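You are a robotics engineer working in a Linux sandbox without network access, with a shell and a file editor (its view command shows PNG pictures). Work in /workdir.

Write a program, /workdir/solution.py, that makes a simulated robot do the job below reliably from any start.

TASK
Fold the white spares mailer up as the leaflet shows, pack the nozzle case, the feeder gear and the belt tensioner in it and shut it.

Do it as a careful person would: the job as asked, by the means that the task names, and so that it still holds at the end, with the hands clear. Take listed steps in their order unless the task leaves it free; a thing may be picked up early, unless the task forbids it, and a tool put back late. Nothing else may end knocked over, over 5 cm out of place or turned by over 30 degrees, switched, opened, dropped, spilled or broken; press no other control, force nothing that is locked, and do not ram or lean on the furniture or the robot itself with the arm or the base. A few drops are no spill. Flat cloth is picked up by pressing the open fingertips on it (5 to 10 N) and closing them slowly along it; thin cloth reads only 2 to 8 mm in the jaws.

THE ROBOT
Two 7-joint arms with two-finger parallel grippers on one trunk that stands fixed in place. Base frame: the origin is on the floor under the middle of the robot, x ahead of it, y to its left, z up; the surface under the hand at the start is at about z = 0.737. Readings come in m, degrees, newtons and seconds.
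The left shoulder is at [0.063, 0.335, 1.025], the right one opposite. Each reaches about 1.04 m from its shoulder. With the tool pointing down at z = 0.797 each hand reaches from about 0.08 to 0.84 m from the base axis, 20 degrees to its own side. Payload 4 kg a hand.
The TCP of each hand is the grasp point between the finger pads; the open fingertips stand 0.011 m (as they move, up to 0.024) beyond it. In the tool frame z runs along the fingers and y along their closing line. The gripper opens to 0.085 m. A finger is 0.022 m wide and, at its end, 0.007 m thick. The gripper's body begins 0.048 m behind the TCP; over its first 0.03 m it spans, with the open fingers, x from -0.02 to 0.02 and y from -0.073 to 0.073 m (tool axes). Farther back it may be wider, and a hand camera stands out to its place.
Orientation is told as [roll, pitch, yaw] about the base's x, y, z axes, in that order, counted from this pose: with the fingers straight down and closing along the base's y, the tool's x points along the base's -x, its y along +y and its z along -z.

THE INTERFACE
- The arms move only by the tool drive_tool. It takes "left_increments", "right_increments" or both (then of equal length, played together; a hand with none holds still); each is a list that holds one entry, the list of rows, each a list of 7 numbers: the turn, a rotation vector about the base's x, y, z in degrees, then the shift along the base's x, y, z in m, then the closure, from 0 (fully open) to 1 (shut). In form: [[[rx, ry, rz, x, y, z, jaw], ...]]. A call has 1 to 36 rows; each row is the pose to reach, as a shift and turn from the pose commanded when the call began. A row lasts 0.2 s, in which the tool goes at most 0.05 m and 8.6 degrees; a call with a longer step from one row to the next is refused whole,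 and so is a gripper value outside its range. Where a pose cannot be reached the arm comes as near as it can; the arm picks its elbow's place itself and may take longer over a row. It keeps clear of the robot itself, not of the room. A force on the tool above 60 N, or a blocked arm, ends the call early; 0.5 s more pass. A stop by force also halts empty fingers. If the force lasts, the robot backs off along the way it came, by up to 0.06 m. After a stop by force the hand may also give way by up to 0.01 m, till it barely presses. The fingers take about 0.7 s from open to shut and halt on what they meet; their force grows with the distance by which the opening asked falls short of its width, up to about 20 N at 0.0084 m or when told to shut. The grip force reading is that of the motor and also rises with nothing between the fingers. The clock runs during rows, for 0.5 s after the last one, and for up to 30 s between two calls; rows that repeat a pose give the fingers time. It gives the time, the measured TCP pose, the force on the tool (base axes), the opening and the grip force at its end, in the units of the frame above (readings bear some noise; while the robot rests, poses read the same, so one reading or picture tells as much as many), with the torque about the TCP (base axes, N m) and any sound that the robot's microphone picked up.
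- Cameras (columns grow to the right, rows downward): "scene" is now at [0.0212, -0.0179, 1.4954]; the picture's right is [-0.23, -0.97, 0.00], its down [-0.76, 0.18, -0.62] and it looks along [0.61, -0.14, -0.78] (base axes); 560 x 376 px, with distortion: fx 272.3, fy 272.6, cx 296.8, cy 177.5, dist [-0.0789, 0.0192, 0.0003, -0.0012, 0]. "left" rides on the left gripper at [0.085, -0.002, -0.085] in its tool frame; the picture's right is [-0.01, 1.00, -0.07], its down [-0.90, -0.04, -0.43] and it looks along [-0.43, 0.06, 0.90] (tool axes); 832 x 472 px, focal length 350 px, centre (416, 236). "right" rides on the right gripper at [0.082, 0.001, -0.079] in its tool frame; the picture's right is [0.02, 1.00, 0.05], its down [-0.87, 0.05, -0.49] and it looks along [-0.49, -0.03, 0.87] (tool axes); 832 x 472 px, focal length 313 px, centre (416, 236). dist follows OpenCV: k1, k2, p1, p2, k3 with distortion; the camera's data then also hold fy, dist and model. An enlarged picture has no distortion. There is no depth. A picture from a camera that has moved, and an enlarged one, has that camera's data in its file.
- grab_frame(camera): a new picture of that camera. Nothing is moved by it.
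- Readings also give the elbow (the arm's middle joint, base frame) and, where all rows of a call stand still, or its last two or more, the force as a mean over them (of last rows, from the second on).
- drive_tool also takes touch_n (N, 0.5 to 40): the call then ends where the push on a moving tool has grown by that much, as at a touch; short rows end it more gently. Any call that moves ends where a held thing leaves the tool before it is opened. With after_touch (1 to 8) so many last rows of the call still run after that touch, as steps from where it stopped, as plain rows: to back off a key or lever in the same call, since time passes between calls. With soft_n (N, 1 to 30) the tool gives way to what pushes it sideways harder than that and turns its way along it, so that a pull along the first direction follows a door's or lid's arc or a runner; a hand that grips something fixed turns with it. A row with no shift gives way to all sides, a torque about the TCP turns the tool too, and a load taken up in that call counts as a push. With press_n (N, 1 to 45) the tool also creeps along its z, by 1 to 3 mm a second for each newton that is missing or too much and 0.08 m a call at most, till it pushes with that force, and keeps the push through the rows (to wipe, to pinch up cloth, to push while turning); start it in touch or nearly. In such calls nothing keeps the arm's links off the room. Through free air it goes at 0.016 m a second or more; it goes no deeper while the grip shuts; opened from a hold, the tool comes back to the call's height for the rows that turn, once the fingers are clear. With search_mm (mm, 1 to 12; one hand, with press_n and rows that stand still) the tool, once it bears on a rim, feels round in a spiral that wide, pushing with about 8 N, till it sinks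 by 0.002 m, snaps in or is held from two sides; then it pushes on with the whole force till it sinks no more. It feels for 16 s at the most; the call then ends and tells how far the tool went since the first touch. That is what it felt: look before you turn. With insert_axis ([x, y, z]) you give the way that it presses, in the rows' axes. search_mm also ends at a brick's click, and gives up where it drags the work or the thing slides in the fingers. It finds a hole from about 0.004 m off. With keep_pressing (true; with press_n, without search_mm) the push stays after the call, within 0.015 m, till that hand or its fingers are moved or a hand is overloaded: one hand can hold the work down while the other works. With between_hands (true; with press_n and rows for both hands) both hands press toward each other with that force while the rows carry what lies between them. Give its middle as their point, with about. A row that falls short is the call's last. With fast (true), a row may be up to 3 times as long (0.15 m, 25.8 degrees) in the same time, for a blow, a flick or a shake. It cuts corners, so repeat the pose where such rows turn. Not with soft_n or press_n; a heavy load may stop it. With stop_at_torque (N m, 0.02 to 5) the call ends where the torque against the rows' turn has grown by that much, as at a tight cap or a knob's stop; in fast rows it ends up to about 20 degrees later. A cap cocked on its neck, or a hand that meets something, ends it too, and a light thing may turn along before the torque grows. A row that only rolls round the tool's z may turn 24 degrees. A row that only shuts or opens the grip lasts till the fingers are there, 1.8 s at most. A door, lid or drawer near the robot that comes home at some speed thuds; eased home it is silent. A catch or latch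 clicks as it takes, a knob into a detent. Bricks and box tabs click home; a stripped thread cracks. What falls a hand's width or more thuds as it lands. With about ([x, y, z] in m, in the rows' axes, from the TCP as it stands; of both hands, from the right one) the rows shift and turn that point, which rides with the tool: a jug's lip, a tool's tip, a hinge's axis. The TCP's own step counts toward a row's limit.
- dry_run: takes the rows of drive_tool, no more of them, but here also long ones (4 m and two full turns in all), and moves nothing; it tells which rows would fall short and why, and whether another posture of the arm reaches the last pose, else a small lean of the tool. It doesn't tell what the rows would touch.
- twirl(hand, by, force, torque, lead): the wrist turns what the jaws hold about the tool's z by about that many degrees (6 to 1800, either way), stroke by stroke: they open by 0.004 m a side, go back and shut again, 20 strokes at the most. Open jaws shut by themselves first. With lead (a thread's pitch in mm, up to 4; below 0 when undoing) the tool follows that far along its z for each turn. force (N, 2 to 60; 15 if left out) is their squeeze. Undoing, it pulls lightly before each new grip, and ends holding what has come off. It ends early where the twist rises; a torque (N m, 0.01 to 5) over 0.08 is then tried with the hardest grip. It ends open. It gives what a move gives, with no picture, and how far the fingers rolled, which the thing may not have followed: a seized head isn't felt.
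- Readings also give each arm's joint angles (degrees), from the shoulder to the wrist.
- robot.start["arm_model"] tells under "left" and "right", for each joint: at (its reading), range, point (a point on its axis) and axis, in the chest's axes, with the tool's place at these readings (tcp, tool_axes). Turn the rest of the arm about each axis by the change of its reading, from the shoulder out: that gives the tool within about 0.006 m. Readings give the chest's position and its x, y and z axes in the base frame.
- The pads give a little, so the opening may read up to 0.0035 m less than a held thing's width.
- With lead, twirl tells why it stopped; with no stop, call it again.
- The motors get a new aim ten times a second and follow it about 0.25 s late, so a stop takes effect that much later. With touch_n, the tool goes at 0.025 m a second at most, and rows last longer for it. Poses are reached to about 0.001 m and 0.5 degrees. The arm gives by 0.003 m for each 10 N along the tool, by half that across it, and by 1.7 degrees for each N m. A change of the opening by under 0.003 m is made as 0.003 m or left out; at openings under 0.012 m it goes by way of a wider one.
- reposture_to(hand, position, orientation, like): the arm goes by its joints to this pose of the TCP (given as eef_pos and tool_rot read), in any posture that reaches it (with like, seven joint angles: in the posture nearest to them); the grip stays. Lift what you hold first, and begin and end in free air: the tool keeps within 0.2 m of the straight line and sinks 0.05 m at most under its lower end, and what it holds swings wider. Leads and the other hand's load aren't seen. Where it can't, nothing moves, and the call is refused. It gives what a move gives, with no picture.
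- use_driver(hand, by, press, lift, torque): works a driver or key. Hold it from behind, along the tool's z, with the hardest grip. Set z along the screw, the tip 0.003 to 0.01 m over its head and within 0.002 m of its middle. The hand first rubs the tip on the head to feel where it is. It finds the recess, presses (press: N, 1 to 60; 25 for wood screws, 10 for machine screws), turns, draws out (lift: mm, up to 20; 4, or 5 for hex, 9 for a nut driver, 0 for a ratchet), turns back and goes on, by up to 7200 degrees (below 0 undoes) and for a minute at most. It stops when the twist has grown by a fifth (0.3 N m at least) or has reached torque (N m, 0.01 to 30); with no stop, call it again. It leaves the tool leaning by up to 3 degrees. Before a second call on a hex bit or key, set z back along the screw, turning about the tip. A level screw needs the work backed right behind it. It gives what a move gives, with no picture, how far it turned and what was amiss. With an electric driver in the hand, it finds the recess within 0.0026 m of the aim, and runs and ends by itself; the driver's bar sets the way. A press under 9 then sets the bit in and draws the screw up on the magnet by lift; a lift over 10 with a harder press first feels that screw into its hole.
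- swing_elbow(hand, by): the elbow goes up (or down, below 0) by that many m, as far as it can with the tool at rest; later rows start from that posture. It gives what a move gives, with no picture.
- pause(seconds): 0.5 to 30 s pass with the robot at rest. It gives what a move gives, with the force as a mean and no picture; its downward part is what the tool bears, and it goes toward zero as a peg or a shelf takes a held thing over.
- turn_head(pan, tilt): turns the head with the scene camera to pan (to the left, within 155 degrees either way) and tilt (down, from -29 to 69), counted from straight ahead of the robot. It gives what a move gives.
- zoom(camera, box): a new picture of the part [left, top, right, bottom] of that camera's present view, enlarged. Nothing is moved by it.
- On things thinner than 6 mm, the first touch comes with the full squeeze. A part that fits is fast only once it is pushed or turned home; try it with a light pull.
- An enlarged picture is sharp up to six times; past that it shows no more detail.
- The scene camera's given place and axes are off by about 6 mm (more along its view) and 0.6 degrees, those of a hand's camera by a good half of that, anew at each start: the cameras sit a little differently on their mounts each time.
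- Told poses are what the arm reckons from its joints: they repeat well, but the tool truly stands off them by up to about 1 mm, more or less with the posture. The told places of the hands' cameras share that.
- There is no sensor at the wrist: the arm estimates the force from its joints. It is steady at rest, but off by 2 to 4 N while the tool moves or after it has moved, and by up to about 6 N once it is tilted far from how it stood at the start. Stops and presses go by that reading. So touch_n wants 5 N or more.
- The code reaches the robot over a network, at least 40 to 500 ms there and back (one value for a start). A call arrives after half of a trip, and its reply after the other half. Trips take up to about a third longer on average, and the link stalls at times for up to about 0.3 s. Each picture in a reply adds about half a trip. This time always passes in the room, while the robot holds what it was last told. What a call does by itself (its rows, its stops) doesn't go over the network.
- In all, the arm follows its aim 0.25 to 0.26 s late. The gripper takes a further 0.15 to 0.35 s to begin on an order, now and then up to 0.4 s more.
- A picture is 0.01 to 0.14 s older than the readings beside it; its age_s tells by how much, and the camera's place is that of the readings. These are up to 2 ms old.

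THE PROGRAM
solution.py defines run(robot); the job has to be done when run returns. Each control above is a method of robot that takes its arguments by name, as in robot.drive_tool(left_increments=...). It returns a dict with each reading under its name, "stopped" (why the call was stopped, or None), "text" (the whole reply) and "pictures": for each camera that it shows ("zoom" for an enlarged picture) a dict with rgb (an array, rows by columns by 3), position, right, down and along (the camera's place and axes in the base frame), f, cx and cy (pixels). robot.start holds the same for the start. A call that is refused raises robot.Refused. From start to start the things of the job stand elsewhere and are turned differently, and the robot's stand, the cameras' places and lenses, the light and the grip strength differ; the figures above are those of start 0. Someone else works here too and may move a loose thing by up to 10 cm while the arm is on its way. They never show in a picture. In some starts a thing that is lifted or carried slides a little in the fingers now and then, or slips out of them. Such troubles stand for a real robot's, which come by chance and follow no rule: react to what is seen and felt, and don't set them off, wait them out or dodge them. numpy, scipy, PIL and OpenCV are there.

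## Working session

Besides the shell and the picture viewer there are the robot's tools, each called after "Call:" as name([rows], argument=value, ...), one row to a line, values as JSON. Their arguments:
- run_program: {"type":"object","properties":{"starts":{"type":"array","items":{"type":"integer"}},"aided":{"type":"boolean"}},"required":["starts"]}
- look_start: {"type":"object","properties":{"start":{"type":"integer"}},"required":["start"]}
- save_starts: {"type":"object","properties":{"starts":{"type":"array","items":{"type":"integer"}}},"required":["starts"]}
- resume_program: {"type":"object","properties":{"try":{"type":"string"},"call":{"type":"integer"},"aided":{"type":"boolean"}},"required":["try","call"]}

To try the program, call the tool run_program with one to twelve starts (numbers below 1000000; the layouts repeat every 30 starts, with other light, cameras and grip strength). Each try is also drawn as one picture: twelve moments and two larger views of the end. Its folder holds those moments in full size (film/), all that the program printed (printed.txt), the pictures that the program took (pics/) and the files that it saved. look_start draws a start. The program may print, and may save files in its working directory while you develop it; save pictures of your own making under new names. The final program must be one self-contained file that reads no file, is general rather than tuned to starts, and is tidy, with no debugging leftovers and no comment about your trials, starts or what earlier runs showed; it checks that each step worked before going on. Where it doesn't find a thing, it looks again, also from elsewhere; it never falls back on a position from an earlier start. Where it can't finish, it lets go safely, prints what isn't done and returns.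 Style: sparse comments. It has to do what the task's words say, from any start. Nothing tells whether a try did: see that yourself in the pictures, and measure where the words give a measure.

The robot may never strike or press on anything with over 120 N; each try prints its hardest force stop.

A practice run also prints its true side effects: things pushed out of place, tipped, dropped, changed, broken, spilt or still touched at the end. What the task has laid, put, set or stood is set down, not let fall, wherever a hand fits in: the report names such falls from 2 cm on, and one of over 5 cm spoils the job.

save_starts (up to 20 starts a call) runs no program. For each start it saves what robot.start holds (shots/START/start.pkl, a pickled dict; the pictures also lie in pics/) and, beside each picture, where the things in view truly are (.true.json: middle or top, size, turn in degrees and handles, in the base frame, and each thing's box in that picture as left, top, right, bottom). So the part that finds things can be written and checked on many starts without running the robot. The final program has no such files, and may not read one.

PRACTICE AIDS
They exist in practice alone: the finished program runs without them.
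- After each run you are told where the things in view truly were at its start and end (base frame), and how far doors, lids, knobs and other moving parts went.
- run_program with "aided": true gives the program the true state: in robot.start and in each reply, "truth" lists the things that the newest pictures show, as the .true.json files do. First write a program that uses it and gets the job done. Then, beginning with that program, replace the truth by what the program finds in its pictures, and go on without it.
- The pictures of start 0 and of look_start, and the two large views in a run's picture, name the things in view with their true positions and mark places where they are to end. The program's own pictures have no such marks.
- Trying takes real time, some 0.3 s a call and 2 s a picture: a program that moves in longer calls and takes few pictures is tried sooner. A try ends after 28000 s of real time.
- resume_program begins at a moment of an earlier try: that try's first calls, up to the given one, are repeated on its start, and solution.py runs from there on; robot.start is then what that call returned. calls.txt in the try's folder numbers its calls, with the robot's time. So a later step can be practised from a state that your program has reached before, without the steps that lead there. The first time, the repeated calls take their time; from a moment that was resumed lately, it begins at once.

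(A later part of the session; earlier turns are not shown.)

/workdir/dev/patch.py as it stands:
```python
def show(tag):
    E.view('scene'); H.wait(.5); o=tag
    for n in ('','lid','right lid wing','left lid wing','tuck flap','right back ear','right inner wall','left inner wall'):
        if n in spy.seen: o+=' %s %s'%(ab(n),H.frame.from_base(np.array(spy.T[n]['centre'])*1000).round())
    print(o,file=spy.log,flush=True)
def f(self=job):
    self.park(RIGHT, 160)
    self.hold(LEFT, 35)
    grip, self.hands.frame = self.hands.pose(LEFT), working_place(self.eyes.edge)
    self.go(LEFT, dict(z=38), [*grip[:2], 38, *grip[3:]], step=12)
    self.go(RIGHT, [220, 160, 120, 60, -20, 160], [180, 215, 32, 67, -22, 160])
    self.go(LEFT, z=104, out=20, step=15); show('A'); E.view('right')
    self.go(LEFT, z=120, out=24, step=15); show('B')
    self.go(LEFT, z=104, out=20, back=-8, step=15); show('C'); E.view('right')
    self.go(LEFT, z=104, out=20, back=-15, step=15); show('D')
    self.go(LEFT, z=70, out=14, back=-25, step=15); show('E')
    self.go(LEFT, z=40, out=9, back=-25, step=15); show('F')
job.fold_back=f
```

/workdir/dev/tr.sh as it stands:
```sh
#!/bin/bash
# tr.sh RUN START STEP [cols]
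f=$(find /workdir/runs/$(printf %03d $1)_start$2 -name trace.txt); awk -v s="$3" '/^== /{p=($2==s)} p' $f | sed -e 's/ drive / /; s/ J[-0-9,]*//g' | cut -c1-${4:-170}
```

```bash
cd /workdir && cat src/c_see.py; cat dev/b.py; ls; ls tries 2>/dev/null | tail
```

```text
# ---------------------------------------------------------------- seeing

CAMERAS = ("scene", "left", "right")
CAMERA_SPREADS = (7, 7, 12, 0.6, 0.6, 0.6, 2.5, 2.5)  # shift and turn on its mount, shift of its arm
SPARES = ("nozzle case", "belt tensioner", "feeder gear")
SPARE_HEIGHT = 16


def grid(frame, half_x, half_y, pitch, z=0):
    xs, ys = (np.arange(-(half // pitch), half // pitch + 1) * pitch for half in (half_x, half_y))
    return frame.to_base(np.stack(np.broadcast_arrays(xs, ys[:, None], z), -1))


class View:
    """A picture with its camera, whose told place is corrected by the figures in a state."""

    def __init__(self, camera, picture, bodies, state):
        self.camera, self.bodies, self.state = camera, bodies, state
        self.rgb = cv2.GaussianBlur(np.asarray(picture["rgb"], np.float32), (0, 0), 0.7)
        self.whiteness = self.rgb.min(axis=2)
        self.told_eye = np.array(picture["position"]) * 1000
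        self.told_axes = np.array([picture[key] for key in ("right", "down", "along")])
        self.focal = np.array([picture["f"], picture.get("fy") or picture["f"]])
        self.centre = np.array([picture["cx"], picture["cy"]]) - 0.5
        self.distortion = np.zeros(5) if picture.get("dist") is None else picture["dist"]

    def mount(self, state=None):
        fix = np.array([(state or self.state)[self.camera, i] for i in range(8)])
        return self.told_eye + fix[:3] @ self.told_axes + (*fix[6:], 0), rotation(fix[3:6]) @ self.told_axes

    def in_camera(self, points, state=None):
        eye, axes = self.mount(state)
        return (points - eye) @ axes.T

    def pixels(self, points):
        x, y, z = np.moveaxis(self.in_camera(points), -1, 0)
        x, y = np.clip([x, y] / np.maximum(z, 1e-3), -1.6, 1.6)
        (k1, k2, p1, p2, k3), r = self.distortion, x * x + y * y
        gain = 1 + r * (k1 + r * (k2 + r * k3)) + 2 * (p1 * y + p2 * x)
        return np.stack([x * gain + p2 * r, y * gain + p1 * r], -1) * self.focal + self.centre

    def read(self, image, points):
        return cv2.remap(image, self.pixels(points).astype(np.float32), None, cv2.INTER_LINEAR,
                         borderMode=cv2.BORDER_REPLICATE)

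    def shows(self, points):
        """Whether the points lie in the picture and clear of the arms."""
        pixels, eye = self.pixels(points), self.mount()[0]
        inside = ((pixels > 3) & (pixels < np.array(self.whiteness.shape[::-1]) - 4)).all(-1)
        middles = self.bodies[:, :3] - eye
        tangents = (middles ** 2).sum(1) - self.bodies[:, 3] ** 2
        hidden = unit(points - eye) @ middles[tangents > 0].T > np.sqrt(tangents[tangents > 0])
        return inside & ~hidden.any(-1)

    def edges(self, shape, reach):
        """The marks at which white should meet dark, whether it does within reach, and where."""
        eye = self.mount()[0]
        index = np.flatnonzero(self.shows(shape.marks))
        across = unit(np.cross(shape.along[index], shape.marks[index] - eye))
        probes = shape.marks[index] + np.multiply.outer([-1.4, -0.3, 0.3, 1.4], across)
        sense = np.array([1, 1, -1, -1]) @ shape.looks_white(eye, probes) / 2
        clear = abs(sense) == 1
        index, across = index[clear], (across * sense[:, None])[clear]
        if not len(index):
            return index, np.zeros(0, bool), np.zeros((0, 3))
        steps = np.linspace(-1, 1, 33)
        line = shape.marks[index] + np.multiply.outer(steps * reach, across)
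        pixel = across * np.linalg.norm(shape.marks[index] - eye, axis=1)[:, None] / self.focal[0]
        light, dark = self.read(self.whiteness, line - pixel), self.read(self.whiteness, line + pixel)
        best = ((light - dark) * (1 - 0.1 * reach / 4 * steps ** 2)[:, None]).argmax(0), np.arange(len(index))
        found = (light[best] > 1.2 * dark[best] + 4) & (abs(steps[best[0]]) < 1)
        return index, found, line[best]


def fit(state, views, spreads, reaches, likely=()):
    """Adjusts the figures named in spreads so that the model's edges lie on those in the views."""
    keys, spread = list(spreads), np.array(list(spreads.values()), float)
    values = np.array([state[key] for key in keys], float)
    before = np.array([likely[key] if key in likely else state[key] for key in keys], float)
    for reach in reaches:
        shape, sightings = Shape(state), []
        for view in views:
            (index, found, seen), (eye, axes) = view.edges(shape, reach), view.mount()
            planes = unit(np.cross(shape.along[index], seen - eye)) @ axes.T
            sightings.append((view, index[found], planes[found]))

        def misses(trial):
            trial = {**state, **dict(zip(keys, trial))}
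            marks = Shape(trial).marks
            return np.concatenate([(view.in_camera(marks[index], trial) * planes).sum(1)
                                   for view, index, planes in sightings])

        miss = misses(values)
        slopes = np.array([misses(values + nudge) - miss for nudge in np.eye(len(keys)) * 0.01]).T / 0.01
        step = np.zeros(len(keys))
        for scale in reach * np.array([1, 0.5, 0.3, 0.2, 0.2, 0.2]):
            weighted = slopes.T / (1 + ((miss + slopes @ step) / scale) ** 2) ** 2 / (reach / 2) ** 2
            step = np.linalg.solve(weighted @ slopes + np.diag(spread ** -2),
                                   (before - values) / spread ** 2 - weighted @ miss)
        values += step
        state.update(zip(keys, values))


def agreement(state, views, reach=2, panels=PANELS):
    """How many marks of these panels are found in the views, and how many are missed."""
    shape, counted = Shape(state), np.array([name in panels for name in PANELS])[MARK_PANEL]
    found = np.concatenate([found[counted[index]] for index, found, _ in (v.edges(shape, reach) for v in views)])
    return found.sum(), (~found).sum()


def search(state, view, turns, radius):
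    """Sets the mailer's place in the state to that at which its outline matches the view best."""
    pitch, half, eye = 6, 420, view.mount()[0]
    around = Frame(state["x"], state["y"], state["z"])
    area = grid(around, radius + half, radius + half, pitch)
    plan, shown = view.read(view.whiteness, area), view.shows(area)
    near = shown & (np.linalg.norm(area - around.origin, axis=-1) < 350)
    dark, light = np.percentile(plan[near], [20, 92])
    plan = ((np.clip((plan - dark) / (light - dark + 1), 0, 1) - 0.4) * shown).astype(np.float32)
    best = -np.inf
    for turn in turns:
        white = Shape({**state, "turn": turn}).looks_white(eye, grid(around, half, half, pitch)).astype(np.float32)
        scores = cv2.matchTemplate(plan, 2 * white - cv2.dilate(white, np.ones((13, 13))), cv2.TM_CCORR)
        _, score, _, (column, row) = cv2.minMaxLoc(scores)
        if score > best:
            best, place = score, (*area[row + half // pitch, column + half // pitch, :2], turn)
    state["x"], state["y"], state["turn"] = place


def find_table_edge(state, views):
    """A frame at the nearest point of the table's edge: the line at which its colour ends in all the views."""
    area, shape = grid(Frame(state["x"] - 160, state["y"], state["z"]), 400, 300, 2)[:, ::4], Shape(state)
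    turns, across, behind = np.arange(-25, 25, 0.25), state["y"] - area[0, :, 1], area[:, 0, 0] - state["x"]
    strength = np.zeros((len(turns), len(area)))
    for view in views:
        free = (view.shows(area) & ~shape.looks_white(view.mount()[0], area)).astype(np.uint8)
        free, plan = cv2.erode(free, np.ones((9, 3))) > 0, np.log(view.read(view.rgb, area) + 8)
        table = plan[free & (behind[:, None] > -60)]
        if len(table) < 200:
            continue
        plan -= np.median(table, 0)
        unlike = np.linalg.norm(plan - 0.8 * plan.mean(2, keepdims=True), axis=2).clip(0.05, 0.2)
        change = -np.gradient(unlike, axis=0) * free
        for i, turn in enumerate(turns):
            rows = np.arange(len(area))[:, None] + across * np.tan(np.radians(turn)) / 2
            line = np.stack(np.broadcast_arrays(np.arange(len(across)), rows), -1).astype(np.float32)
            strength[i] += cv2.remap(change, line, None, cv2.INTER_LINEAR).sum(1)
    i, row = np.unravel_index((cv2.blur(strength, (3, 1)) * (abs(behind + 160) < 140)).argmax(), strength.shape)
    normal = np.array(cs(turns[i]))
    return Frame(*normal * (area[row, len(across) // 2, :2] @ normal), state["z"], turns[i])


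def card_colour(state, view):
    area = grid(Frame(state["x"], state["y"], state["z"]), 280, 280, 8)
    return np.median(view.read(view.rgb, area)[view.shows(area) & Shape(state).looks_white(view.mount()[0], area)], 0)


class Spare(Frame):
    """Where a spare lies, with x along its length."""

    def __init__(self, middle, turn, length, width):
        super().__init__(*middle, turn)
        self.length, self.width = length, width


def find_spare(name, state, view, white, edge):
    """Looks for a spare by its colour, on the table or in the mailer."""
    level, eye = state["z"], view.mount()[0]
    area = grid(Frame(*edge.to_base([0, 200, 0]), edge.turn), 600, 220, 4, SPARE_HEIGHT)
    red, green, blue = np.moveaxis(view.rgb / white, -1, 0)
    tint = {"nozzle case": np.minimum(blue - red, 3 * (green - red)),
            "feeder gear": np.minimum(blue - green, 2 * (red - green)),
            "belt tensioner": 1.4 * red - 2 * np.maximum(green, blue)}[name]
    spots = cv2.blur(view.read(tint, area).clip(0) * view.shows(area), (3, 3))
    while spots.max() > 0.04:
        peak, spot = spots.max(), area[np.unravel_index(spots.argmax(), spots.shape)]
        spots[np.linalg.norm(area - spot, axis=-1) < 30] = 0
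        near = grid(Frame(*spot), 90, 90, 1)
        mask = view.read(tint, near) > 0.25 * peak
        if name == "nozzle case" and view.camera == "scene":  # its top is mostly a white label
            card = cv2.dilate(Shape(state).looks_white(eye, near).astype(np.uint8), np.ones((13, 13)))
            mask |= (view.read(blue, near) > 0.62) & (card == 0) & (edge.from_base(near)[..., 1] > 12)
        mask = cv2.morphologyEx((mask & view.shows(near)).astype(np.uint8), cv2.MORPH_CLOSE, np.ones((7, 7)))
        labels = cv2.connectedComponents(mask)[1]
        top = cv2.convexHull(near[labels == labels[88:93, 88:93].max(), :2].astype(np.float32))
        foot = eye[:2] + (top - eye[:2]) * (eye[2] - level) / (eye[2] - level - SPARE_HEIGHT)
        size, outline = cv2.intersectConvexConvex(top, foot.astype(np.float32))
        if not 450 < size < 4000:
            continue
        middle, sides, angle = cv2.minAreaRect(outline)
        spare = Spare([*middle, level], angle + (90 if sides[0] > sides[1] else 0), max(sides), min(sides))
        if name == "belt tensioner":  # its black wheel stands out at the end away from its grey screw
            halves = spare.to_base([[[s * d, 0, SPARE_HEIGHT] for d in range(4, 15, 2)] for s in (-1, 1)])
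            toward = (7, -7)[view.read(blue / (red + 0.01), halves).sum(1).argmax()]
            spare = Spare(spare.to_base([toward, 0, 0]), spare.turn, spare.length + 14, spare.width)
        return spare
    return None


class Eyes:
    """Keeps the state: the mailer's place, its creases' angles and the cameras' corrections."""

    def __init__(self, robot, hands):
        self.robot, self.hands = robot, hands
        self.fixes = {(camera, i): spread * (1 if camera == "scene" else 0.6)
                      for camera in CAMERAS for i, spread in enumerate(CAMERA_SPREADS)}
        self.state = dict.fromkeys([*PANELS, *self.fixes], 0.0)
        self.expect_at(hands.frame)
        self.room, self.edge, self.whites = None, None, {}

    def mailer(self):
        return Frame(*(self.state[key] for key in PLACE))

    def expect_at(self, frame):
        self.state.update(zip(PLACE, (*frame.origin, frame.turn)))

    def view(self, camera):
        if camera != "scene":
            self.hands.wait(0.5)
        view = View(camera, self.robot.grab_frame(camera=camera)["pictures"][camera], self.hands.bodies(), self.state)
        if camera == "scene":
            self.room = view
        return view

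    def close_up(self, points):
        pixels, size = self.room.pixels(points), self.room.whiteness.shape[::-1]
        box = np.clip([pixels.min(0) - 10, pixels.max(0) + 10], 0, size).astype(int).ravel().tolist()
        picture = self.robot.zoom(camera="scene", box=box)["pictures"]["zoom"]
        return View("scene", picture, self.hands.bodies(), self.state)

    def whole_mailer(self):
        return self.close_up(np.vstack([Shape(self.state).marks, self.mailer().to_base([0, 50, 170])]))

    def find_blank(self, radius):
        search(self.state, self.view("scene"), np.arange(-180, 180, 6), radius)
        fit(self.state, [self.room], dict(x=20, y=20, turn=5), (16, 8, 5))
        found, missed = agreement(self.state, [self.room], 8)
        return found > max(missed, 60)

    def calibrate(self, views):
        """Corrects the cameras' places from several views of the flat blank."""
        for reaches in ((24, 16, 12), (8, 6, 4, 3, 2, 2)):
            fit(self.state, views, {"x": 30, "y": 30, "turn": 5, **self.fixes}, reaches, dict.fromkeys(self.fixes, 0))
        if any(found < 2 * missed for found, missed in (agreement(self.state, [view]) for view in views)):
            self.state.update(dict.fromkeys(self.fixes, 0.0))
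            return False
        self.hands.offset = {h: np.array([self.state[NAME[h], 6], self.state[NAME[h], 7], 0]) for h in NAME}
        self.whites = {view.camera: card_colour(self.state, view) for view in views}
        self.edge = find_table_edge(self.state, views)
        return True

    def follow(self, views, doubtful):
        state = self.state
        doubtful = [name for name in PANELS if name in doubtful or 20 < state[name] < 65]
        loose = ("front wall", "back wall", *doubtful)
        square = {name: 90 * round(state[name] / 90) for name in PANELS
                  if abs(wrap(4 * state[name])) < 32 and (name not in loose or abs(state[name]) < 8)}
        spreads = dict(x=6, y=6, turn=3, **{name: 2 if name in square else 5 for name in PANELS if name != "floor"})
        fit(state, views, spreads, (10, 6), square)
        for name in doubtful:
            scores = {angle: np.dot(agreement({**state, name: angle}, views, 3.5), (1, -2)) - abs(angle - state[name]) / 6
                      for angle in [state[name], *range(0, 118, 3)]}
            state[name] = max(scores, key=scores.get)
        fit(state, views, spreads, (6, 4, 3, 2, 2), square)
        found, missed = agreement(state, views)
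        return found > max(1.3 * missed, 20)

    def look(self, *doubtful, hands=()):
        """Brings the state up to date; the creases named, and half-folded ones, may stand at any angle."""
        expected, near = dict(self.state), [self.view(NAME[h]) for h in hands]
        if not self.follow([self.whole_mailer(), *near], doubtful):
            self.state.update(expected)
            search(self.state, self.view("scene"), self.state["turn"] + np.arange(-40, 41, 4), 130)
            near = [self.view(NAME[h]) for h in NAME]
            if not self.follow([self.whole_mailer(), *near], doubtful):
                self.state.update(expected)
                raise Trouble("the mailer doesn't look as it should")
        self.hands.frame = self.mailer()

    def spare(self, name, view):
        return find_spare(name, self.state, view, self.whites[view.camera], self.edge)
#!/usr/bin/env python3
"""b.py [final] [truth] [last=N] [from=RUN:STEP]"""
import sys,glob,base64,pickle,re
a=dict((x.split('=')+[1])[:2] for x in sys.argv[1:])
s=''.join(open(f).read() for f in sorted(glob.glob('/workdir/src/*.py')))
if 'final' not in a:
    ck=None
    if 'from' in a:
        r,i=a['from'].split(':'); r,_,st=r.partition('_'); d=glob.glob('/workdir/runs/%03d_start%s'%(int(r),st or '*'))[0]; f=glob.glob(d+'/**/ck%02d.pkl'%int(i),recursive=True)[0]; c=pickle.load(open(f,'rb')); ck=base64.b64encode(pickle.dumps(c)).decode()
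        L=open(d+'/calls.txt').read().strip().split('\n'); print(d.split('/')[-1],'t',c['t'])
        for l in L:
            m=re.search(r'(\d+\.\d+)',l)
            if m and abs(float(m.group(1))-c['t'])<2.5: print(l[:90])
    s+=open('/workdir/dev/wrap.py').read()+'CKPT=%r\nUSE_TRUTH=%r\nLAST=%d\n'%(ck,'truth' in a,int(a.get('last',99)))
    s+='PATCH=%r\n'%(open('/workdir/dev/patch.py').read() if 'patch' in a else '')
open('/workdir/solution.py','w').write(s); compile(s,'s','exec')
dev
pics
runs
shots
solution.py
src
start0
```

```bash
cd /workdir && ls runs/047_start44 runs/047_start44/film
```

```text
runs/047_start44:
calls.txt
ck00.pkl
ck01.pkl
ck02.pkl
ck03.pkl
ck04.pkl
ck05.pkl
ck06.pkl
ck07.pkl
ck08.pkl
ck09.pkl
ck10.pkl
ck11.pkl
ck12.pkl
ck13.pkl
film
film.png
looks.pkl
pics
printed.txt
solution.py
trace.txt

runs/047_start44/film:
00_0s.png
01_37s.png
02_66s.png
03_106s.png
04_152s.png
05_193s.png
06_273s.png
07_351s.png
08_493s.png
09_682s.png
10_766s.png
11_890s.png
```

```bash
cd /workdir && for s in 36 40 38 41 42 46 48; do echo "--- $s"; dev/tr.sh 47 $s 13 | sed -n '7,20p'; done
```

```text
--- 36
t736 shut:1259 L 98,-3,84 w56 F3,-1,-0 | -1,-1,2 y1 t0 
t739 shut:1260 L 98,-1,70 w58 F3,0,10 | -1,-1,2 y1 t0 
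t743 shut:1261 R 0,76,217 w70 F1,1,2 L 98,-1,70 w58 F2,0,10 | -1,-1,2 y1 t0 
t747 shut:1262 R 0,22,153 w40 F1,1,5 L 98,-1,70 w58 F2,1,10 | -1,-1,2 y1 t0  bw=89 l=9 t=106
t754 shut:1263 R 0,-18,88 w46 F0,-2,8 L 98,-1,70 w58 F2,0,10 | -1,-1,2 y1 t0  l=60 t=117
t756 shut:1265 R 1,-33,92 w76 F2,2,5 L 98,-1,70 w58 F2,0,10 | -1,-1,2 y-0 t0  fw=83 l=58 t=102
t759 shut:1266 R 0,-40,70 w76 F2,1,5 L 98,-1,70 w58 F2,-0,10 | -1,-1,2 y-0 t0  l=91 t=89
t762 pause shut:1267 L 98,-1,70 w58 F2,0,10 | -1,-1,2 y-0 t0 
t764 shut:1268 R 1,-40,111 w75 F0,1,1 L 98,-1,70 w58 F2,-0,10 | -1,-1,2 y-0 t0 
t766 shut:1269 R 30,-85,54 w0 F-0,1,2 L 98,-1,70 w58 F2,0,11 | -1,-1,2 y-0 t0 
t768 shut:1270 R 31,-63,54 w0 F0,-3,2 L 98,-1,70 w58 F1,1,10 | -1,1,2 y1 t0  fw=89
t769 shut:1271 R 31,-85,54 w0 F-1,1,2 L 98,-1,70 w58 F1,1,9 | -1,1,2 y1 t0 
t770 shut:1272 L 98,-4,110 w56 F3,-1,-1 | -1,1,2 y1 t0 
t774 shut:1274 R 251,-40,170 w0 F2,0,0 | -1,1,2 y1 t0  bw=91
--- 40
t800 shut:1259 L 99,-4,86 w57 F-1,-1,-0 | 1,0,2 y0 t0 
t803 shut:1260 L 98,-3,69 w56 F-3,-2,10 | 1,0,2 y0 t0 
t807 shut:1261 R -0,76,217 w70 F-0,1,0 L 98,-3,69 w56 F-3,-2,10 | 1,0,2 y0 t0 
t811 shut:1262 R -0,22,153 w40 F2,-0,6 L 98,-3,69 w56 F-3,-2,10 | 1,0,2 y0 t0  l=9 t=107
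t818 shut:1263 R -0,-18,87 w46 F2,-1,5 L 98,-3,69 w56 F-3,-2,10 | 1,0,2 y0 t0  l=61 t=117
t820 shut:1265 R -1,-33,92 w76 F-1,2,6 L 98,-3,69 w56 F-3,-2,10 | 2,-1,2 y0 t0  fw=83 l=58 t=102
t823 shut:1266 R -0,-40,69 w76 F0,-1,5 L 98,-3,68 w56 F-3,-2,10 | 2,-1,2 y-1 t0  l=92 t=88
t827 pause shut:1267 L 98,-3,68 w56 F-3,-2,10 | 2,-1,2 y-1 t0 
t829 shut:1268 R -0,-41,110 w75 F-0,1,-0 L 98,-3,68 w56 F-3,-2,10 | 2,-1,2 y-1 t0 
t831 shut:1269 R 30,-85,55 w0 F1,1,1 L 98,-3,68 w56 F-3,-2,10 | 2,-1,2 y-1 t0 
t833 shut:1270 R 30,-62,55 w0 F1,-1,1 L 98,-3,69 w56 F-3,-1,10 | 2,1,2 y0 t0  fw=89
t834 shut:1271 R 30,-85,54 w0 F-0,1,2 L 98,-3,69 w56 F-3,-1,10 | 2,1,2 y0 t0 
t836 shut:1272 L 98,-4,109 w56 F-2,-2,-1 | 2,1,2 y0 t0 
t840 shut:1274 R 250,-40,170 w0 F0,1,2 | 2,1,2 y0 t0  bw=91
--- 38
t762 shut:1259 L 98,-4,85 w56 F-3,-3,-1 | 1,0,1 y-0 t0 
t765 shut:1260 L 98,-2,69 w56 F-2,-4,8 | 1,0,1 y-0 t0 
t768 shut:1261 R 0,75,218 w70 F4,1,2 L 98,-2,69 w56 F-2,-4,9 | 1,0,1 y-0 t0 
t772 shut:1262 R 0,22,154 w40 F3,1,5 L 98,-2,69 w56 F-2,-4,8 | 1,0,1 y-0 t0  l=9 t=105
t778 shut:1263 R -0,-18,87 w47 F1,-1,7 L 98,-2,69 w56 F-2,-4,8 | 1,0,1 y-0 t0  l=60 t=116
t781 shut:1265 R -0,-33,92 w76 F3,2,7 L 98,-2,69 w56 F-2,-4,8 | 1,0,1 y-0 t0  fw=83 t=102
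t783 shut:1266 R -1,-41,70 w75 F3,-0,5 L 98,-2,69 w56 F-2,-4,8 | 1,0,1 y-0 t0  l=91 t=88
t787 pause shut:1267 L 98,-2,69 w56 F-2,-4,8 | 1,0,1 y-0 t0 
t789 shut:1268 R 0,-40,110 w75 F1,-0,0 L 98,-2,69 w56 F-2,-4,9 | 1,0,1 y-0 t0 
t790 shut:1269 R 30,-85,55 w0 F1,-0,2 L 98,-2,69 w56 F-2,-4,8 | 1,0,1 y-0 t0 
t792 shut:1270 R 31,-63,55 w0 F1,-3,2 | 2,1,1 y-0 t0  fw=89
t793 shut:1271 R 31,-84,54 w0 F0,0,3 | 2,1,1 y-0 t0 
t794 shut:1272 L 98,-4,110 w56 F-3,-3,-3 | 2,1,1 y-0 t0 
t798 shut:1274 R 250,-40,170 w0 F3,-1,2 | 2,1,1 y-0 t0  bw=91
--- 41
t762 shut:1259 L 98,-4,85 w56 F-1,-1,2 | 1,0,2 y-1 t0 
t764 shut:1260 L 97,-3,70 w57 F-1,-1,13 | 1,0,2 y-1 t0 
t767 shut:1261 R -0,74,217 w70 F1,1,0 L 97,-3,70 w57 F-1,-1,13 | 1,0,2 y-1 t0 
t770 shut:1262 R 0,21,153 w40 F2,1,3 L 97,-3,70 w57 F-1,-1,12 | 1,0,2 y-1 t0  l=9 t=105
t777 shut:1263 R -0,-20,87 w46 F3,-2,6 L 97,-3,70 w57 F-1,-1,12 | 1,0,2 y-1 t0  l=62 t=114
t780 shut:1265 R 0,-34,92 w76 F2,2,7 L 97,-3,70 w57 F-1,-1,12 | 1,0,2 y-1 t0  fw=84 l=58 t=102
t782 shut:1266 R -0,-41,69 w76 F3,1,4 L 97,-3,70 w57 F-1,-1,12 | 1,0,2 y-1 t0  l=92 t=88
t786 pause shut:1267 L 97,-3,70 w57 F-1,-1,12 | 1,0,2 y-1 t0 
t788 shut:1268 R -1,-41,110 w76 F0,1,-1 L 97,-3,70 w57 F-1,-1,12 | 1,0,2 y-1 t0 
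t789 shut:1269 R 31,-86,54 w0 F1,1,0 L 97,-3,70 w57 F-2,-1,12 | 1,0,2 y-1 t0 
t792 shut:1270 R 30,-64,54 w0 F2,-2,1 L 97,-3,70 w57 F-1,-1,12 | 1,0,2 y-1 t0  fw=89
t792 shut:1271 R 30,-86,54 w0 F2,0,0 L 97,-3,70 w57 F-1,-1,11 | 1,0,2 y-1 t0 
t793 shut:1272 L 98,-4,110 w56 F-1,-1,0 | 1,0,2 y-1 t0 
t797 shut:1274 R 250,-40,170 w0 F1,1,-0 | 1,0,2 y-1 t0  bw=91
--- 42
t849 shut:1259 L 98,-4,85 w56 F1,-1,2 | 1,0,2 y0 t0 
t852 shut:1260 L 97,-4,69 w57 F1,-2,13 | 1,0,2 y0 t0 
t855 shut:1261 R 0,75,218 w71 F-0,0,1 L 97,-3,69 w58 F1,-2,12 | 1,0,2 y0 t0 
t859 shut:1262 R -0,21,153 w40 F-2,-0,3 L 98,-3,69 w57 F1,-2,13 | 1,0,2 y0 t0  l=10 t=107
t866 shut:1263 R -0,-18,88 w47 F2,-3,6 L 98,-3,69 w57 F1,-2,13 | 1,0,2 y0 t0  l=60 t=117
t869 shut:1265 R 1,-33,91 w76 F0,1,4 L 98,-3,69 w57 F1,-2,12 | 1,-1,2 y0 t0  fw=83 t=102
t871 shut:1266 R 0,-41,70 w76 F-0,1,5 L 98,-3,69 w57 F1,-2,13 | 1,-1,2 y0 t0  l=92 t=88
t875 pause shut:1267 L 98,-3,69 w57 F1,-2,13 | 1,-1,2 y0 t0 
t877 shut:1268 R -0,-40,111 w75 F-2,0,1 L 98,-3,69 w57 F1,-2,13 | 1,-1,2 y0 t0 
t879 shut:1269 R 30,-86,54 w0 F-1,-1,-1 L 98,-3,69 w57 F1,-2,13 | 1,-1,2 y0 t0 
t882 shut:1270 R 31,-63,54 w0 F0,-2,-0 L 98,-3,69 w57 F1,-2,12 | 1,1,2 y0 t0  fw=89
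t883 shut:1271 R 31,-85,55 w0 F-0,-0,0 L 98,-3,69 w57 F1,-2,12 | 1,1,2 y0 t0 
t884 shut:1272 L 98,-5,110 w56 F0,-0,0 | 1,1,2 y0 t0 
t888 shut:1274 R 250,-40,170 w0 F-1,-1,-1 | 1,1,2 y0 t0 
--- 46
t789 shut:1259 L 98,-4,85 w56 F-1,1,-1 | 2,0,1 y0 t0 
t791 shut:1260 L 97,-4,69 w57 F-0,-3,9 | 2,0,1 y0 t0 
t795 shut:1261 R 0,75,216 w71 F-1,2,0 L 97,-3,69 w57 F-0,-4,9 | 2,0,1 y0 t0 
t799 shut:1262 R 0,22,153 w40 F-2,2,4 L 97,-3,69 w57 F-0,-4,9 | 2,0,1 y0 t0  l=10 t=108
t806 shut:1263 R 0,-19,87 w48 F-1,0,4 L 97,-3,69 w57 F-0,-3,9 | 2,0,1 y0 t0  l=65 t=111
t809 shut:1265 R 0,-35,90 w76 F-2,2,2 L 97,-3,69 w57 F-0,-3,9 | 2,0,1 y0 t0  fw=86 t=103
t812 shut:1266 R -0,-39,70 w77 F-2,1,4 L 97,-3,69 w57 F-0,-3,9 | 2,0,1 y0 t0  fw=84 l=92 t=87
t816 pause shut:1267 L 97,-3,69 w57 F-0,-3,9 | 2,0,1 y0 t0 
t818 shut:1268 R 1,-41,110 w76 F-1,3,-1 L 97,-3,69 w57 F-0,-3,9 | 2,0,1 y0 t0 
t820 shut:1269 R 29,-85,55 w0 F-1,2,-0 L 97,-3,69 w57 F-0,-3,9 | 2,0,1 y0 t0 
t823 shut:1270 R 30,-63,54 w0 F-1,-1,-0 L 97,-3,69 w57 F-0,-3,9 | 2,1,1 y0 t0  fw=90
t824 shut:1271 R 30,-85,55 w0 F-2,3,-1 L 97,-3,69 w57 F-0,-3,9 | 2,1,1 y0 t0 
t825 shut:1272 L 98,-4,110 w56 F-1,0,-0 | 2,1,1 y0 t0 
t829 shut:1274 R 250,-40,171 w0 F-1,1,-1 | 2,1,1 y0 t0  bw=90
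--- 48
t753 shut:1259 L 97,-4,85 w57 F1,-1,2 | 0,-1,2 y1 t0 
t755 shut:1260 L 98,-3,68 w57 F2,-0,11 | 0,-1,2 y1 t0 
t758 shut:1261 R 0,75,217 w70 F-1,2,-0 L 98,-3,68 w57 F2,1,9 | 1,-1,2 y1 t0 
t762 shut:1262 R 1,21,153 w40 F-3,1,3 L 98,-3,68 w57 F2,1,9 | 1,-1,2 y1 t0  l=9 t=107
t768 shut:1263 R 0,-19,88 w46 F-1,-3,5 L 98,-3,68 w57 F2,1,9 | 1,-1,2 y1 t0  l=59 t=118
t771 shut:1265 R 0,-33,92 w76 F-2,4,5 L 98,-3,68 w57 F2,1,9 | 1,-2,2 y-0 t0  fw=84 l=58 t=102
t774 shut:1266 R 1,-40,69 w76 F-2,2,5 L 98,-3,68 w57 F2,0,9 | 1,-2,2 y-0 t0  l=92 t=88
t777 pause shut:1267 L 98,-3,68 w57 F2,1,9 | 1,-2,2 y-0 t0 
t779 shut:1268 R 0,-40,111 w75 F-2,2,-1 L 98,-3,68 w57 F2,0,9 | 1,-2,2 y-0 t0 
t781 shut:1269 R 30,-86,54 w0 F-1,1,1 | 1,-2,2 y-0 t0 
t783 shut:1270 R 31,-63,54 w0 F1,-3,-0 | 1,1,2 y2 t0  fw=89
t784 shut:1271 R 31,-85,54 w0 F-1,1,-0 | 1,1,2 y2 t0 
t785 shut:1272 L 98,-4,110 w57 F2,2,-0 | 1,1,2 y2 t0 
t789 shut:1274 R 250,-40,170 w0 F-2,3,-1 | 1,1,2 y2 t0  bw=91
```

View /workdir/runs/047_start44/film.png

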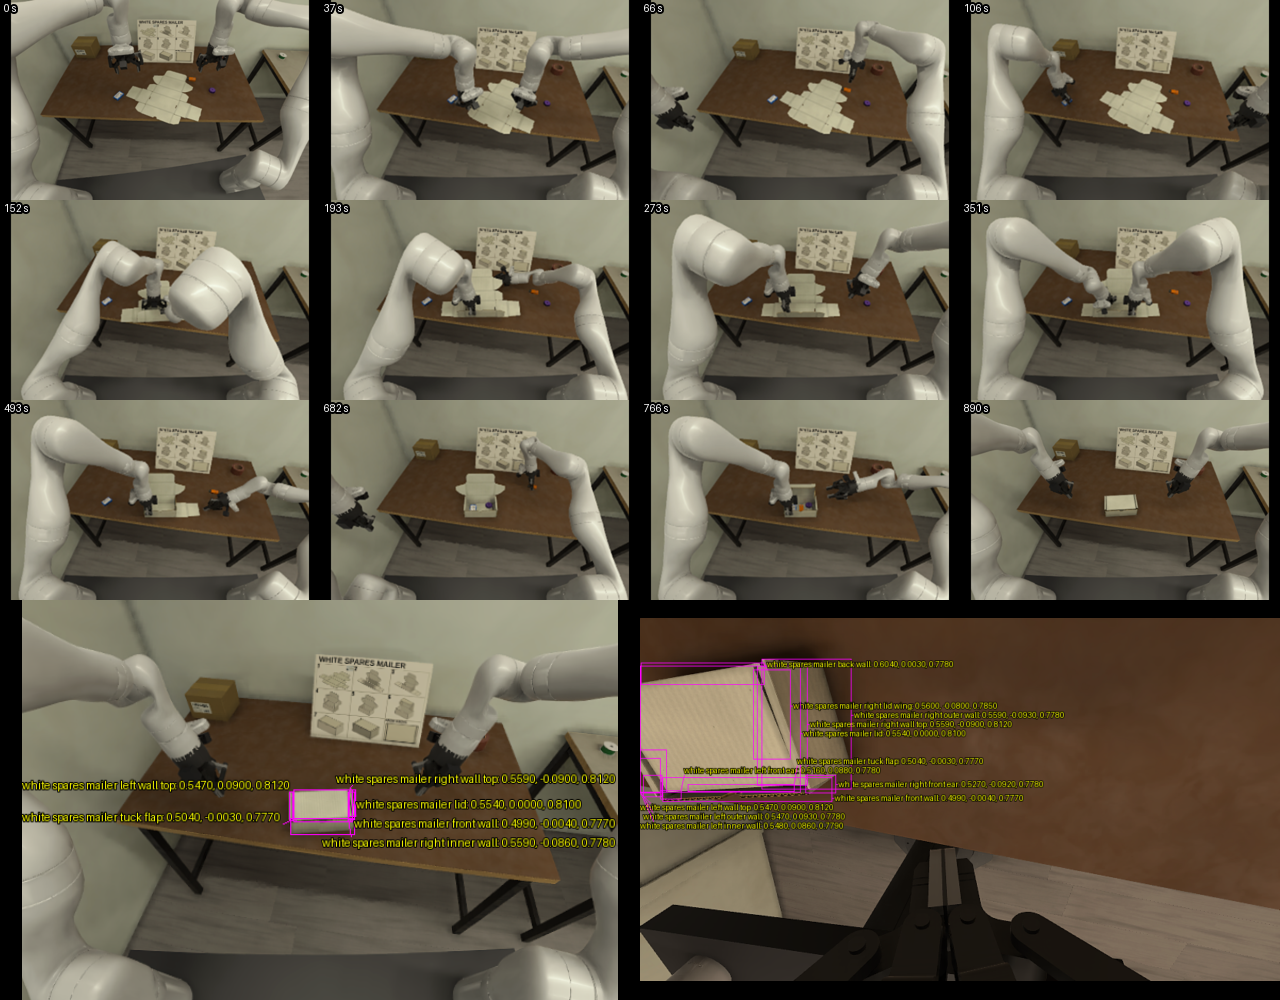

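```bash
cd /workdir && ls runs/047_start44/pics | tail -12; cat dev/wrap.py; cat dev/off.py
```

```text
414_left.json
414_left.png
416_right.json
416_right.png
417_zoom.json
417_zoom.png
435_left.json
435_left.png
437_right.json
437_right.png
438_zoom.json
438_zoom.png


# ================================================================ dev wrapper
import pickle, base64, traceback, time
np.set_printoptions(suppress=True, linewidth=200, precision=1)
TN = {'front wall': 'front wall', 'back wall': 'back wall', 'lid': 'lid', 'tuck flap': 'tuck'}
for _s in ('left', 'right'):
    for _a, _b in (('front ear',) * 2, ('back ear',) * 2, ('outer wall', 'outer'), ('wall top', 'top'), ('inner wall', 'inner'), ('lid wing', 'wing')):
        TN[_s + ' ' + _a] = _s + ' ' + _b
def ab(n): return ''.join(w[0] for w in n.split())
class Spy:
    def __init__(s, robot):
        s.r = robot; s.Refused = robot.Refused; s.start = dict(robot.start); s.T = {}; s.seen = []; s.n = 0; s.t = 0; s.log = open('trace.txt', 'w'); s.job = None; s.fmax = 0
        s.note(robot.start)
    def note(s, r):
        s.t = r.get('time_s', s.t)
        if r.get('truth') is None: return
        s.seen = [t['name'].replace('white spares mailer', '').strip() for t in r['truth']]
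        for n, t in zip(s.seen, r['truth']): s.T[n] = dict(t, at=s.t)
    def __getattr__(s, name):
        def call(**kw):
            r = getattr(s.r, name)(**kw); s.note(r)
            if name in ('zoom', 'grab_frame'): s.n += 1; return r
            H = s.job.hands; keep = H.now; H.now = {**keep, **r}; o = 't%.0f %s' % (s.t, name[:5]); f = lambda v: ','.join('%.0f' % x for x in v)
            fr = [x for x in traceback.extract_stack() if x.name not in ('call', 'move', 'go', 'wait', 'both', 'press', 'park', 'note')][-1]; o += ' %s:%d' % (fr.name, fr.lineno)
            for h in NAME:
                F = np.array(r[NAME[h] + '_contact_force']) @ H.frame.axes; s.fmax = max(s.fmax, np.linalg.norm(F))
                if NAME[h] + '_increments' in kw or kw.get('hand') == NAME[h] or np.linalg.norm(F) > 9:
                    o += ' %s %s w%.0f F%s J%s' % (NAME[h][0].upper(), f(H.pose(h, H.measured(h))[:3]), H.width(h), f(F), f(H.joints(h)[3:]))
            H.now = keep
            if '' in s.T:
                m = s.T['']; o += ' | %s y%.0f t%d ' % (f(H.frame.from_base(np.array(m['centre']) * 1000)), wrap(m['yaw'] + 90 - H.frame.turn), m['tilt'])
                old = s.__dict__.setdefault('old', {})
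                for n in sorted(s.seen):
                    if n in TN and abs(s.T[n]['now'] - old.get(n, 0)) > 1.4: old[n] = s.T[n]['now']; o += ' %s=%.0f' % (ab(TN[n]), old[n])
            if r.get('heard'): o += ' HEARD ' + str(r['heard'])
            if r.get('stopped'): o += ' STOP ' + r['stopped'][:70]
            if 'out of reach' in r['text']: o += ' ' + str([x for x in r['text'].split('\n') if 'out of reach' in x])[:300]
            print(o, file=s.log, flush=True)
            return r
        return call
def run(robot):
    spy = Spy(robot); ck = pickle.loads(base64.b64decode(CKPT)) if CKPT else None
    if ck: spy.start = {**ck['start'], **spy.start}
    job = spy.job = Job(spy); E = job.eyes; H = job.hands; st = E.state; recs = []; views = []
    start = {k: spy.start[k] for k in ('arm_model', 'chest axes', 'chest position')}
    init = View.__init__
    def vinit(v, camera, picture, bodies, state):
        init(v, camera, picture, bodies, state); v.n = spy.n - 1; views.append(dict(n=v.n, camera=camera, bodies=bodies, state=dict(state), T=dict(spy.T), t=spy.t))
    View.__init__ = vinit
    def truth():
        if '' not in spy.T: return None
        m = spy.T['']; t = dict(x=m['centre'][0] * 1000, y=m['centre'][1] * 1000, turn=wrap(m['yaw'] + 90))
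        t.update({TN[n]: spy.T[n]['now'] for n in TN if n in spy.T and spy.T[n]['at'] > spy.t - 6}); return t
    def report(tag, V, ok):
        t = truth(); o = '%s t%.0f #%d %s %d/%d' % (tag, spy.t, len(recs) - 1, 'ok' if ok else 'BAD', *agreement(st, V))
        if t:
            o += ' err %.1f,%.1f,%.1f' % (st['x'] - t['x'], st['y'] - t['y'], wrap(st['turn'] - t['turn']))
            o += ''.join(' %s=%.0f(%.0f)' % (ab(n), st[n], t[n]) for n in PANELS if n in t and (abs(st[n] - t[n]) > 3 or n in recs[-1]['doubtful']))
            if USE_TRUTH: st.update({k: v for k, v in t.items() if abs(st[k] - v) > (2 if k in PANELS else 1.3)})
        else: o += ' at %.0f,%.0f,%.1f' % (st['x'], st['y'], st['turn']) + ''.join(' %s=%.0f' % (ab(n), st[n]) for n in recs[-1]['doubtful'])
        print(o, file=spy.log, flush=True); return ok or bool(t and USE_TRUTH)
    follow, cal, spare = E.follow, E.calibrate, E.spare
    def f2(V, doubtful):
        recs.append(dict(kind='follow', views=[v.n for v in V], doubtful=doubtful, before=dict(st), truth=truth(), t=spy.t)); return report('  look', V, follow(V, doubtful))
    def c2(V):
        recs.append(dict(kind='cal', views=[v.n for v in V], doubtful=(), before=dict(st), truth=truth(), t=spy.t)); ok = cal(V); report('  cal', V, ok)
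        print('  z %.1f' % st['z'], spy.T.get('', {}).get('foot_top_z'), ok and 'edge %.0f %.1f' % (edge_at(E.edge, 0), E.edge.turn), file=spy.log); return ok
    def s2(name, v):
        s = spare(name, v); o = '  spare %s %s#%d ' % (name, v.camera, v.n)
        if s: o += '%s %.0f %.0fx%.0f' % (s.origin[:2], s.turn, s.length, s.width)
        if s and name in spy.T: t = spy.T[name]; o += ' err %s %.0f' % ((s.origin - np.array(t['centre']) * 1000)[:2], wrap(2 * (s.turn - 90 - t['yaw'])) / 2)
        print(o, file=spy.log, flush=True); return s
    E.follow, E.calibrate, E.spare = f2, c2, s2
    first = 0
    if ck:
        first = ck['step']; st.update(ck['state']); E.whites = ck['whites']; E.edge = ck['edge'] and Frame(*ck['edge']); H.frame = Frame(*ck['frame']); H.aim, H.gap = ck['aim'], ck['gap']
        job.holder = ck['holder']; job.spares = {n: Spare(*v) for n, v in ck['spares'].items()}; E.view('scene')
        H.offset = {h: np.array([st[NAME[h], 6], st[NAME[h], 7], 0]) for h in NAME}
        if E.edge: n = np.array(cs(E.edge.turn)); E.edge = Frame(*n * (E.edge.origin[:2] @ n), E.edge.origin[2], E.edge.turn)
    if PATCH: exec(PATCH, {**globals(), **locals()})
    steps = job.steps()
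    def wrapped(i, name, step):
        def f():
            fr = lambda f: f and (*map(float, f.origin), float(f.turn))
            pickle.dump(dict(step=i, t=H.now['time_s'], start=start, state=st, whites=E.whites, edge=fr(E.edge), frame=fr(H.frame), aim=H.aim, gap=H.gap, holder=job.holder,
                             spares={n: (s.origin, s.turn, s.length, s.width) for n, s in job.spares.items()}), open('ck%02d.pkl' % i, 'ab'))
            print('== %d %s' % (i, name), file=spy.log, flush=True)
            try: step()
            except Exception as e: print('!! ' + repr(e)[:300], file=spy.log, flush=True); print('step', i, 't%.0f' % spy.t, repr(e)[:120]); raise
        return name, f
    job.steps = lambda: [wrapped(i, *s) for i, s in enumerate(steps) if first <= i <= LAST]
    try: work(job)
    except Exception: print(traceback.format_exc()[-700:])
    pickle.dump(dict(recs=recs, views=views), open('looks.pkl', 'wb')); View.__init__ = init
    print('t%.0f Fmax %.0f' % (spy.t, spy.fmax))
import json,pickle,sys,time,os,glob
from PIL import Image
for f in('a_geom','b_move','c_see'): exec(open(f'/workdir/src/{f}.py').read())
np.set_printoptions(suppress=True,linewidth=200,precision=2)
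def state0(): return {'x':620,'y':0,'z':737,'turn':0,**{n:0 for n in PANELS},**{(c,i):0 for c in CAMERAS for i in range(8)}}
class Rb: pass
def shot(s):
    r=Rb(); r.start=pickle.load(open(f'/workdir/shots/{s}/start.pkl','rb')); H=Hands(r,Frame(500,0,737)); st=state0(); T={}
    for c in CAMERAS:
        for t in json.load(open(f'/workdir/shots/{s}/pics/000_{c}.true.json'))['things']: T[t['name'].replace('white spares mailer','').strip()]=t
    return st,{c:View(c,r.start['pictures'][c],H.bodies(),st) for c in CAMERAS},T
def overlay(v,st,reach=2,k=1):
    im=cv2.resize(v.rgb.astype(np.uint8),None,fx=k,fy=k); sh=Shape(st); i,f,seen=v.edges(sh,reach)
    for p,ok in zip(v.pixels(sh.marks[i]),f): cv2.circle(im,tuple(int(round(x*16)) for x in (p+.5)*k-.5),20,(0,255,0) if ok else(255,0,0),-1,cv2.LINE_AA,4)
    return im
def sheet(ims,cols,out='/workdir/dev/m.png'):
    h=max(i.shape[0] for i in ims); w=max(i.shape[1] for i in ims); W=np.zeros((h*-(-len(ims)//cols),w*cols,3),np.uint8)
    for k,i in enumerate(ims): W[k//cols*h:k//cols*h+i.shape[0],k%cols*w:k%cols*w+i.shape[1]]=i
    Image.fromarray(W).save(out)
class Run:
    def __init__(s,name):
        s.d=glob.glob(f'/workdir/runs/{name}')[0]; L=pickle.load(open(glob.glob(s.d+'/**/looks.pkl',recursive=True)[0],'rb')); s.recs=L['recs']; s.views={v['n']:v for v in L['views']}
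        s.pics=sorted(f for f in glob.glob(s.d+'/pics/*.png') if not os.path.basename(f).startswith('000'))[-1-max(s.views):]
    def view(s,n,st):
        f=s.pics[n]; p=json.load(open(f[:-4]+'.json')); p['rgb']=np.array(Image.open(f).convert('RGB')); v=s.views[n]
        return View(v['camera'],p,v['bodies'],st)
    def look(s,i):
        r=s.recs[i]; st=dict(r['before']); return st,[s.view(n,st) for n in r['views']],r
def eyes(st): E=Eyes.__new__(Eyes); E.state=st; return E
```

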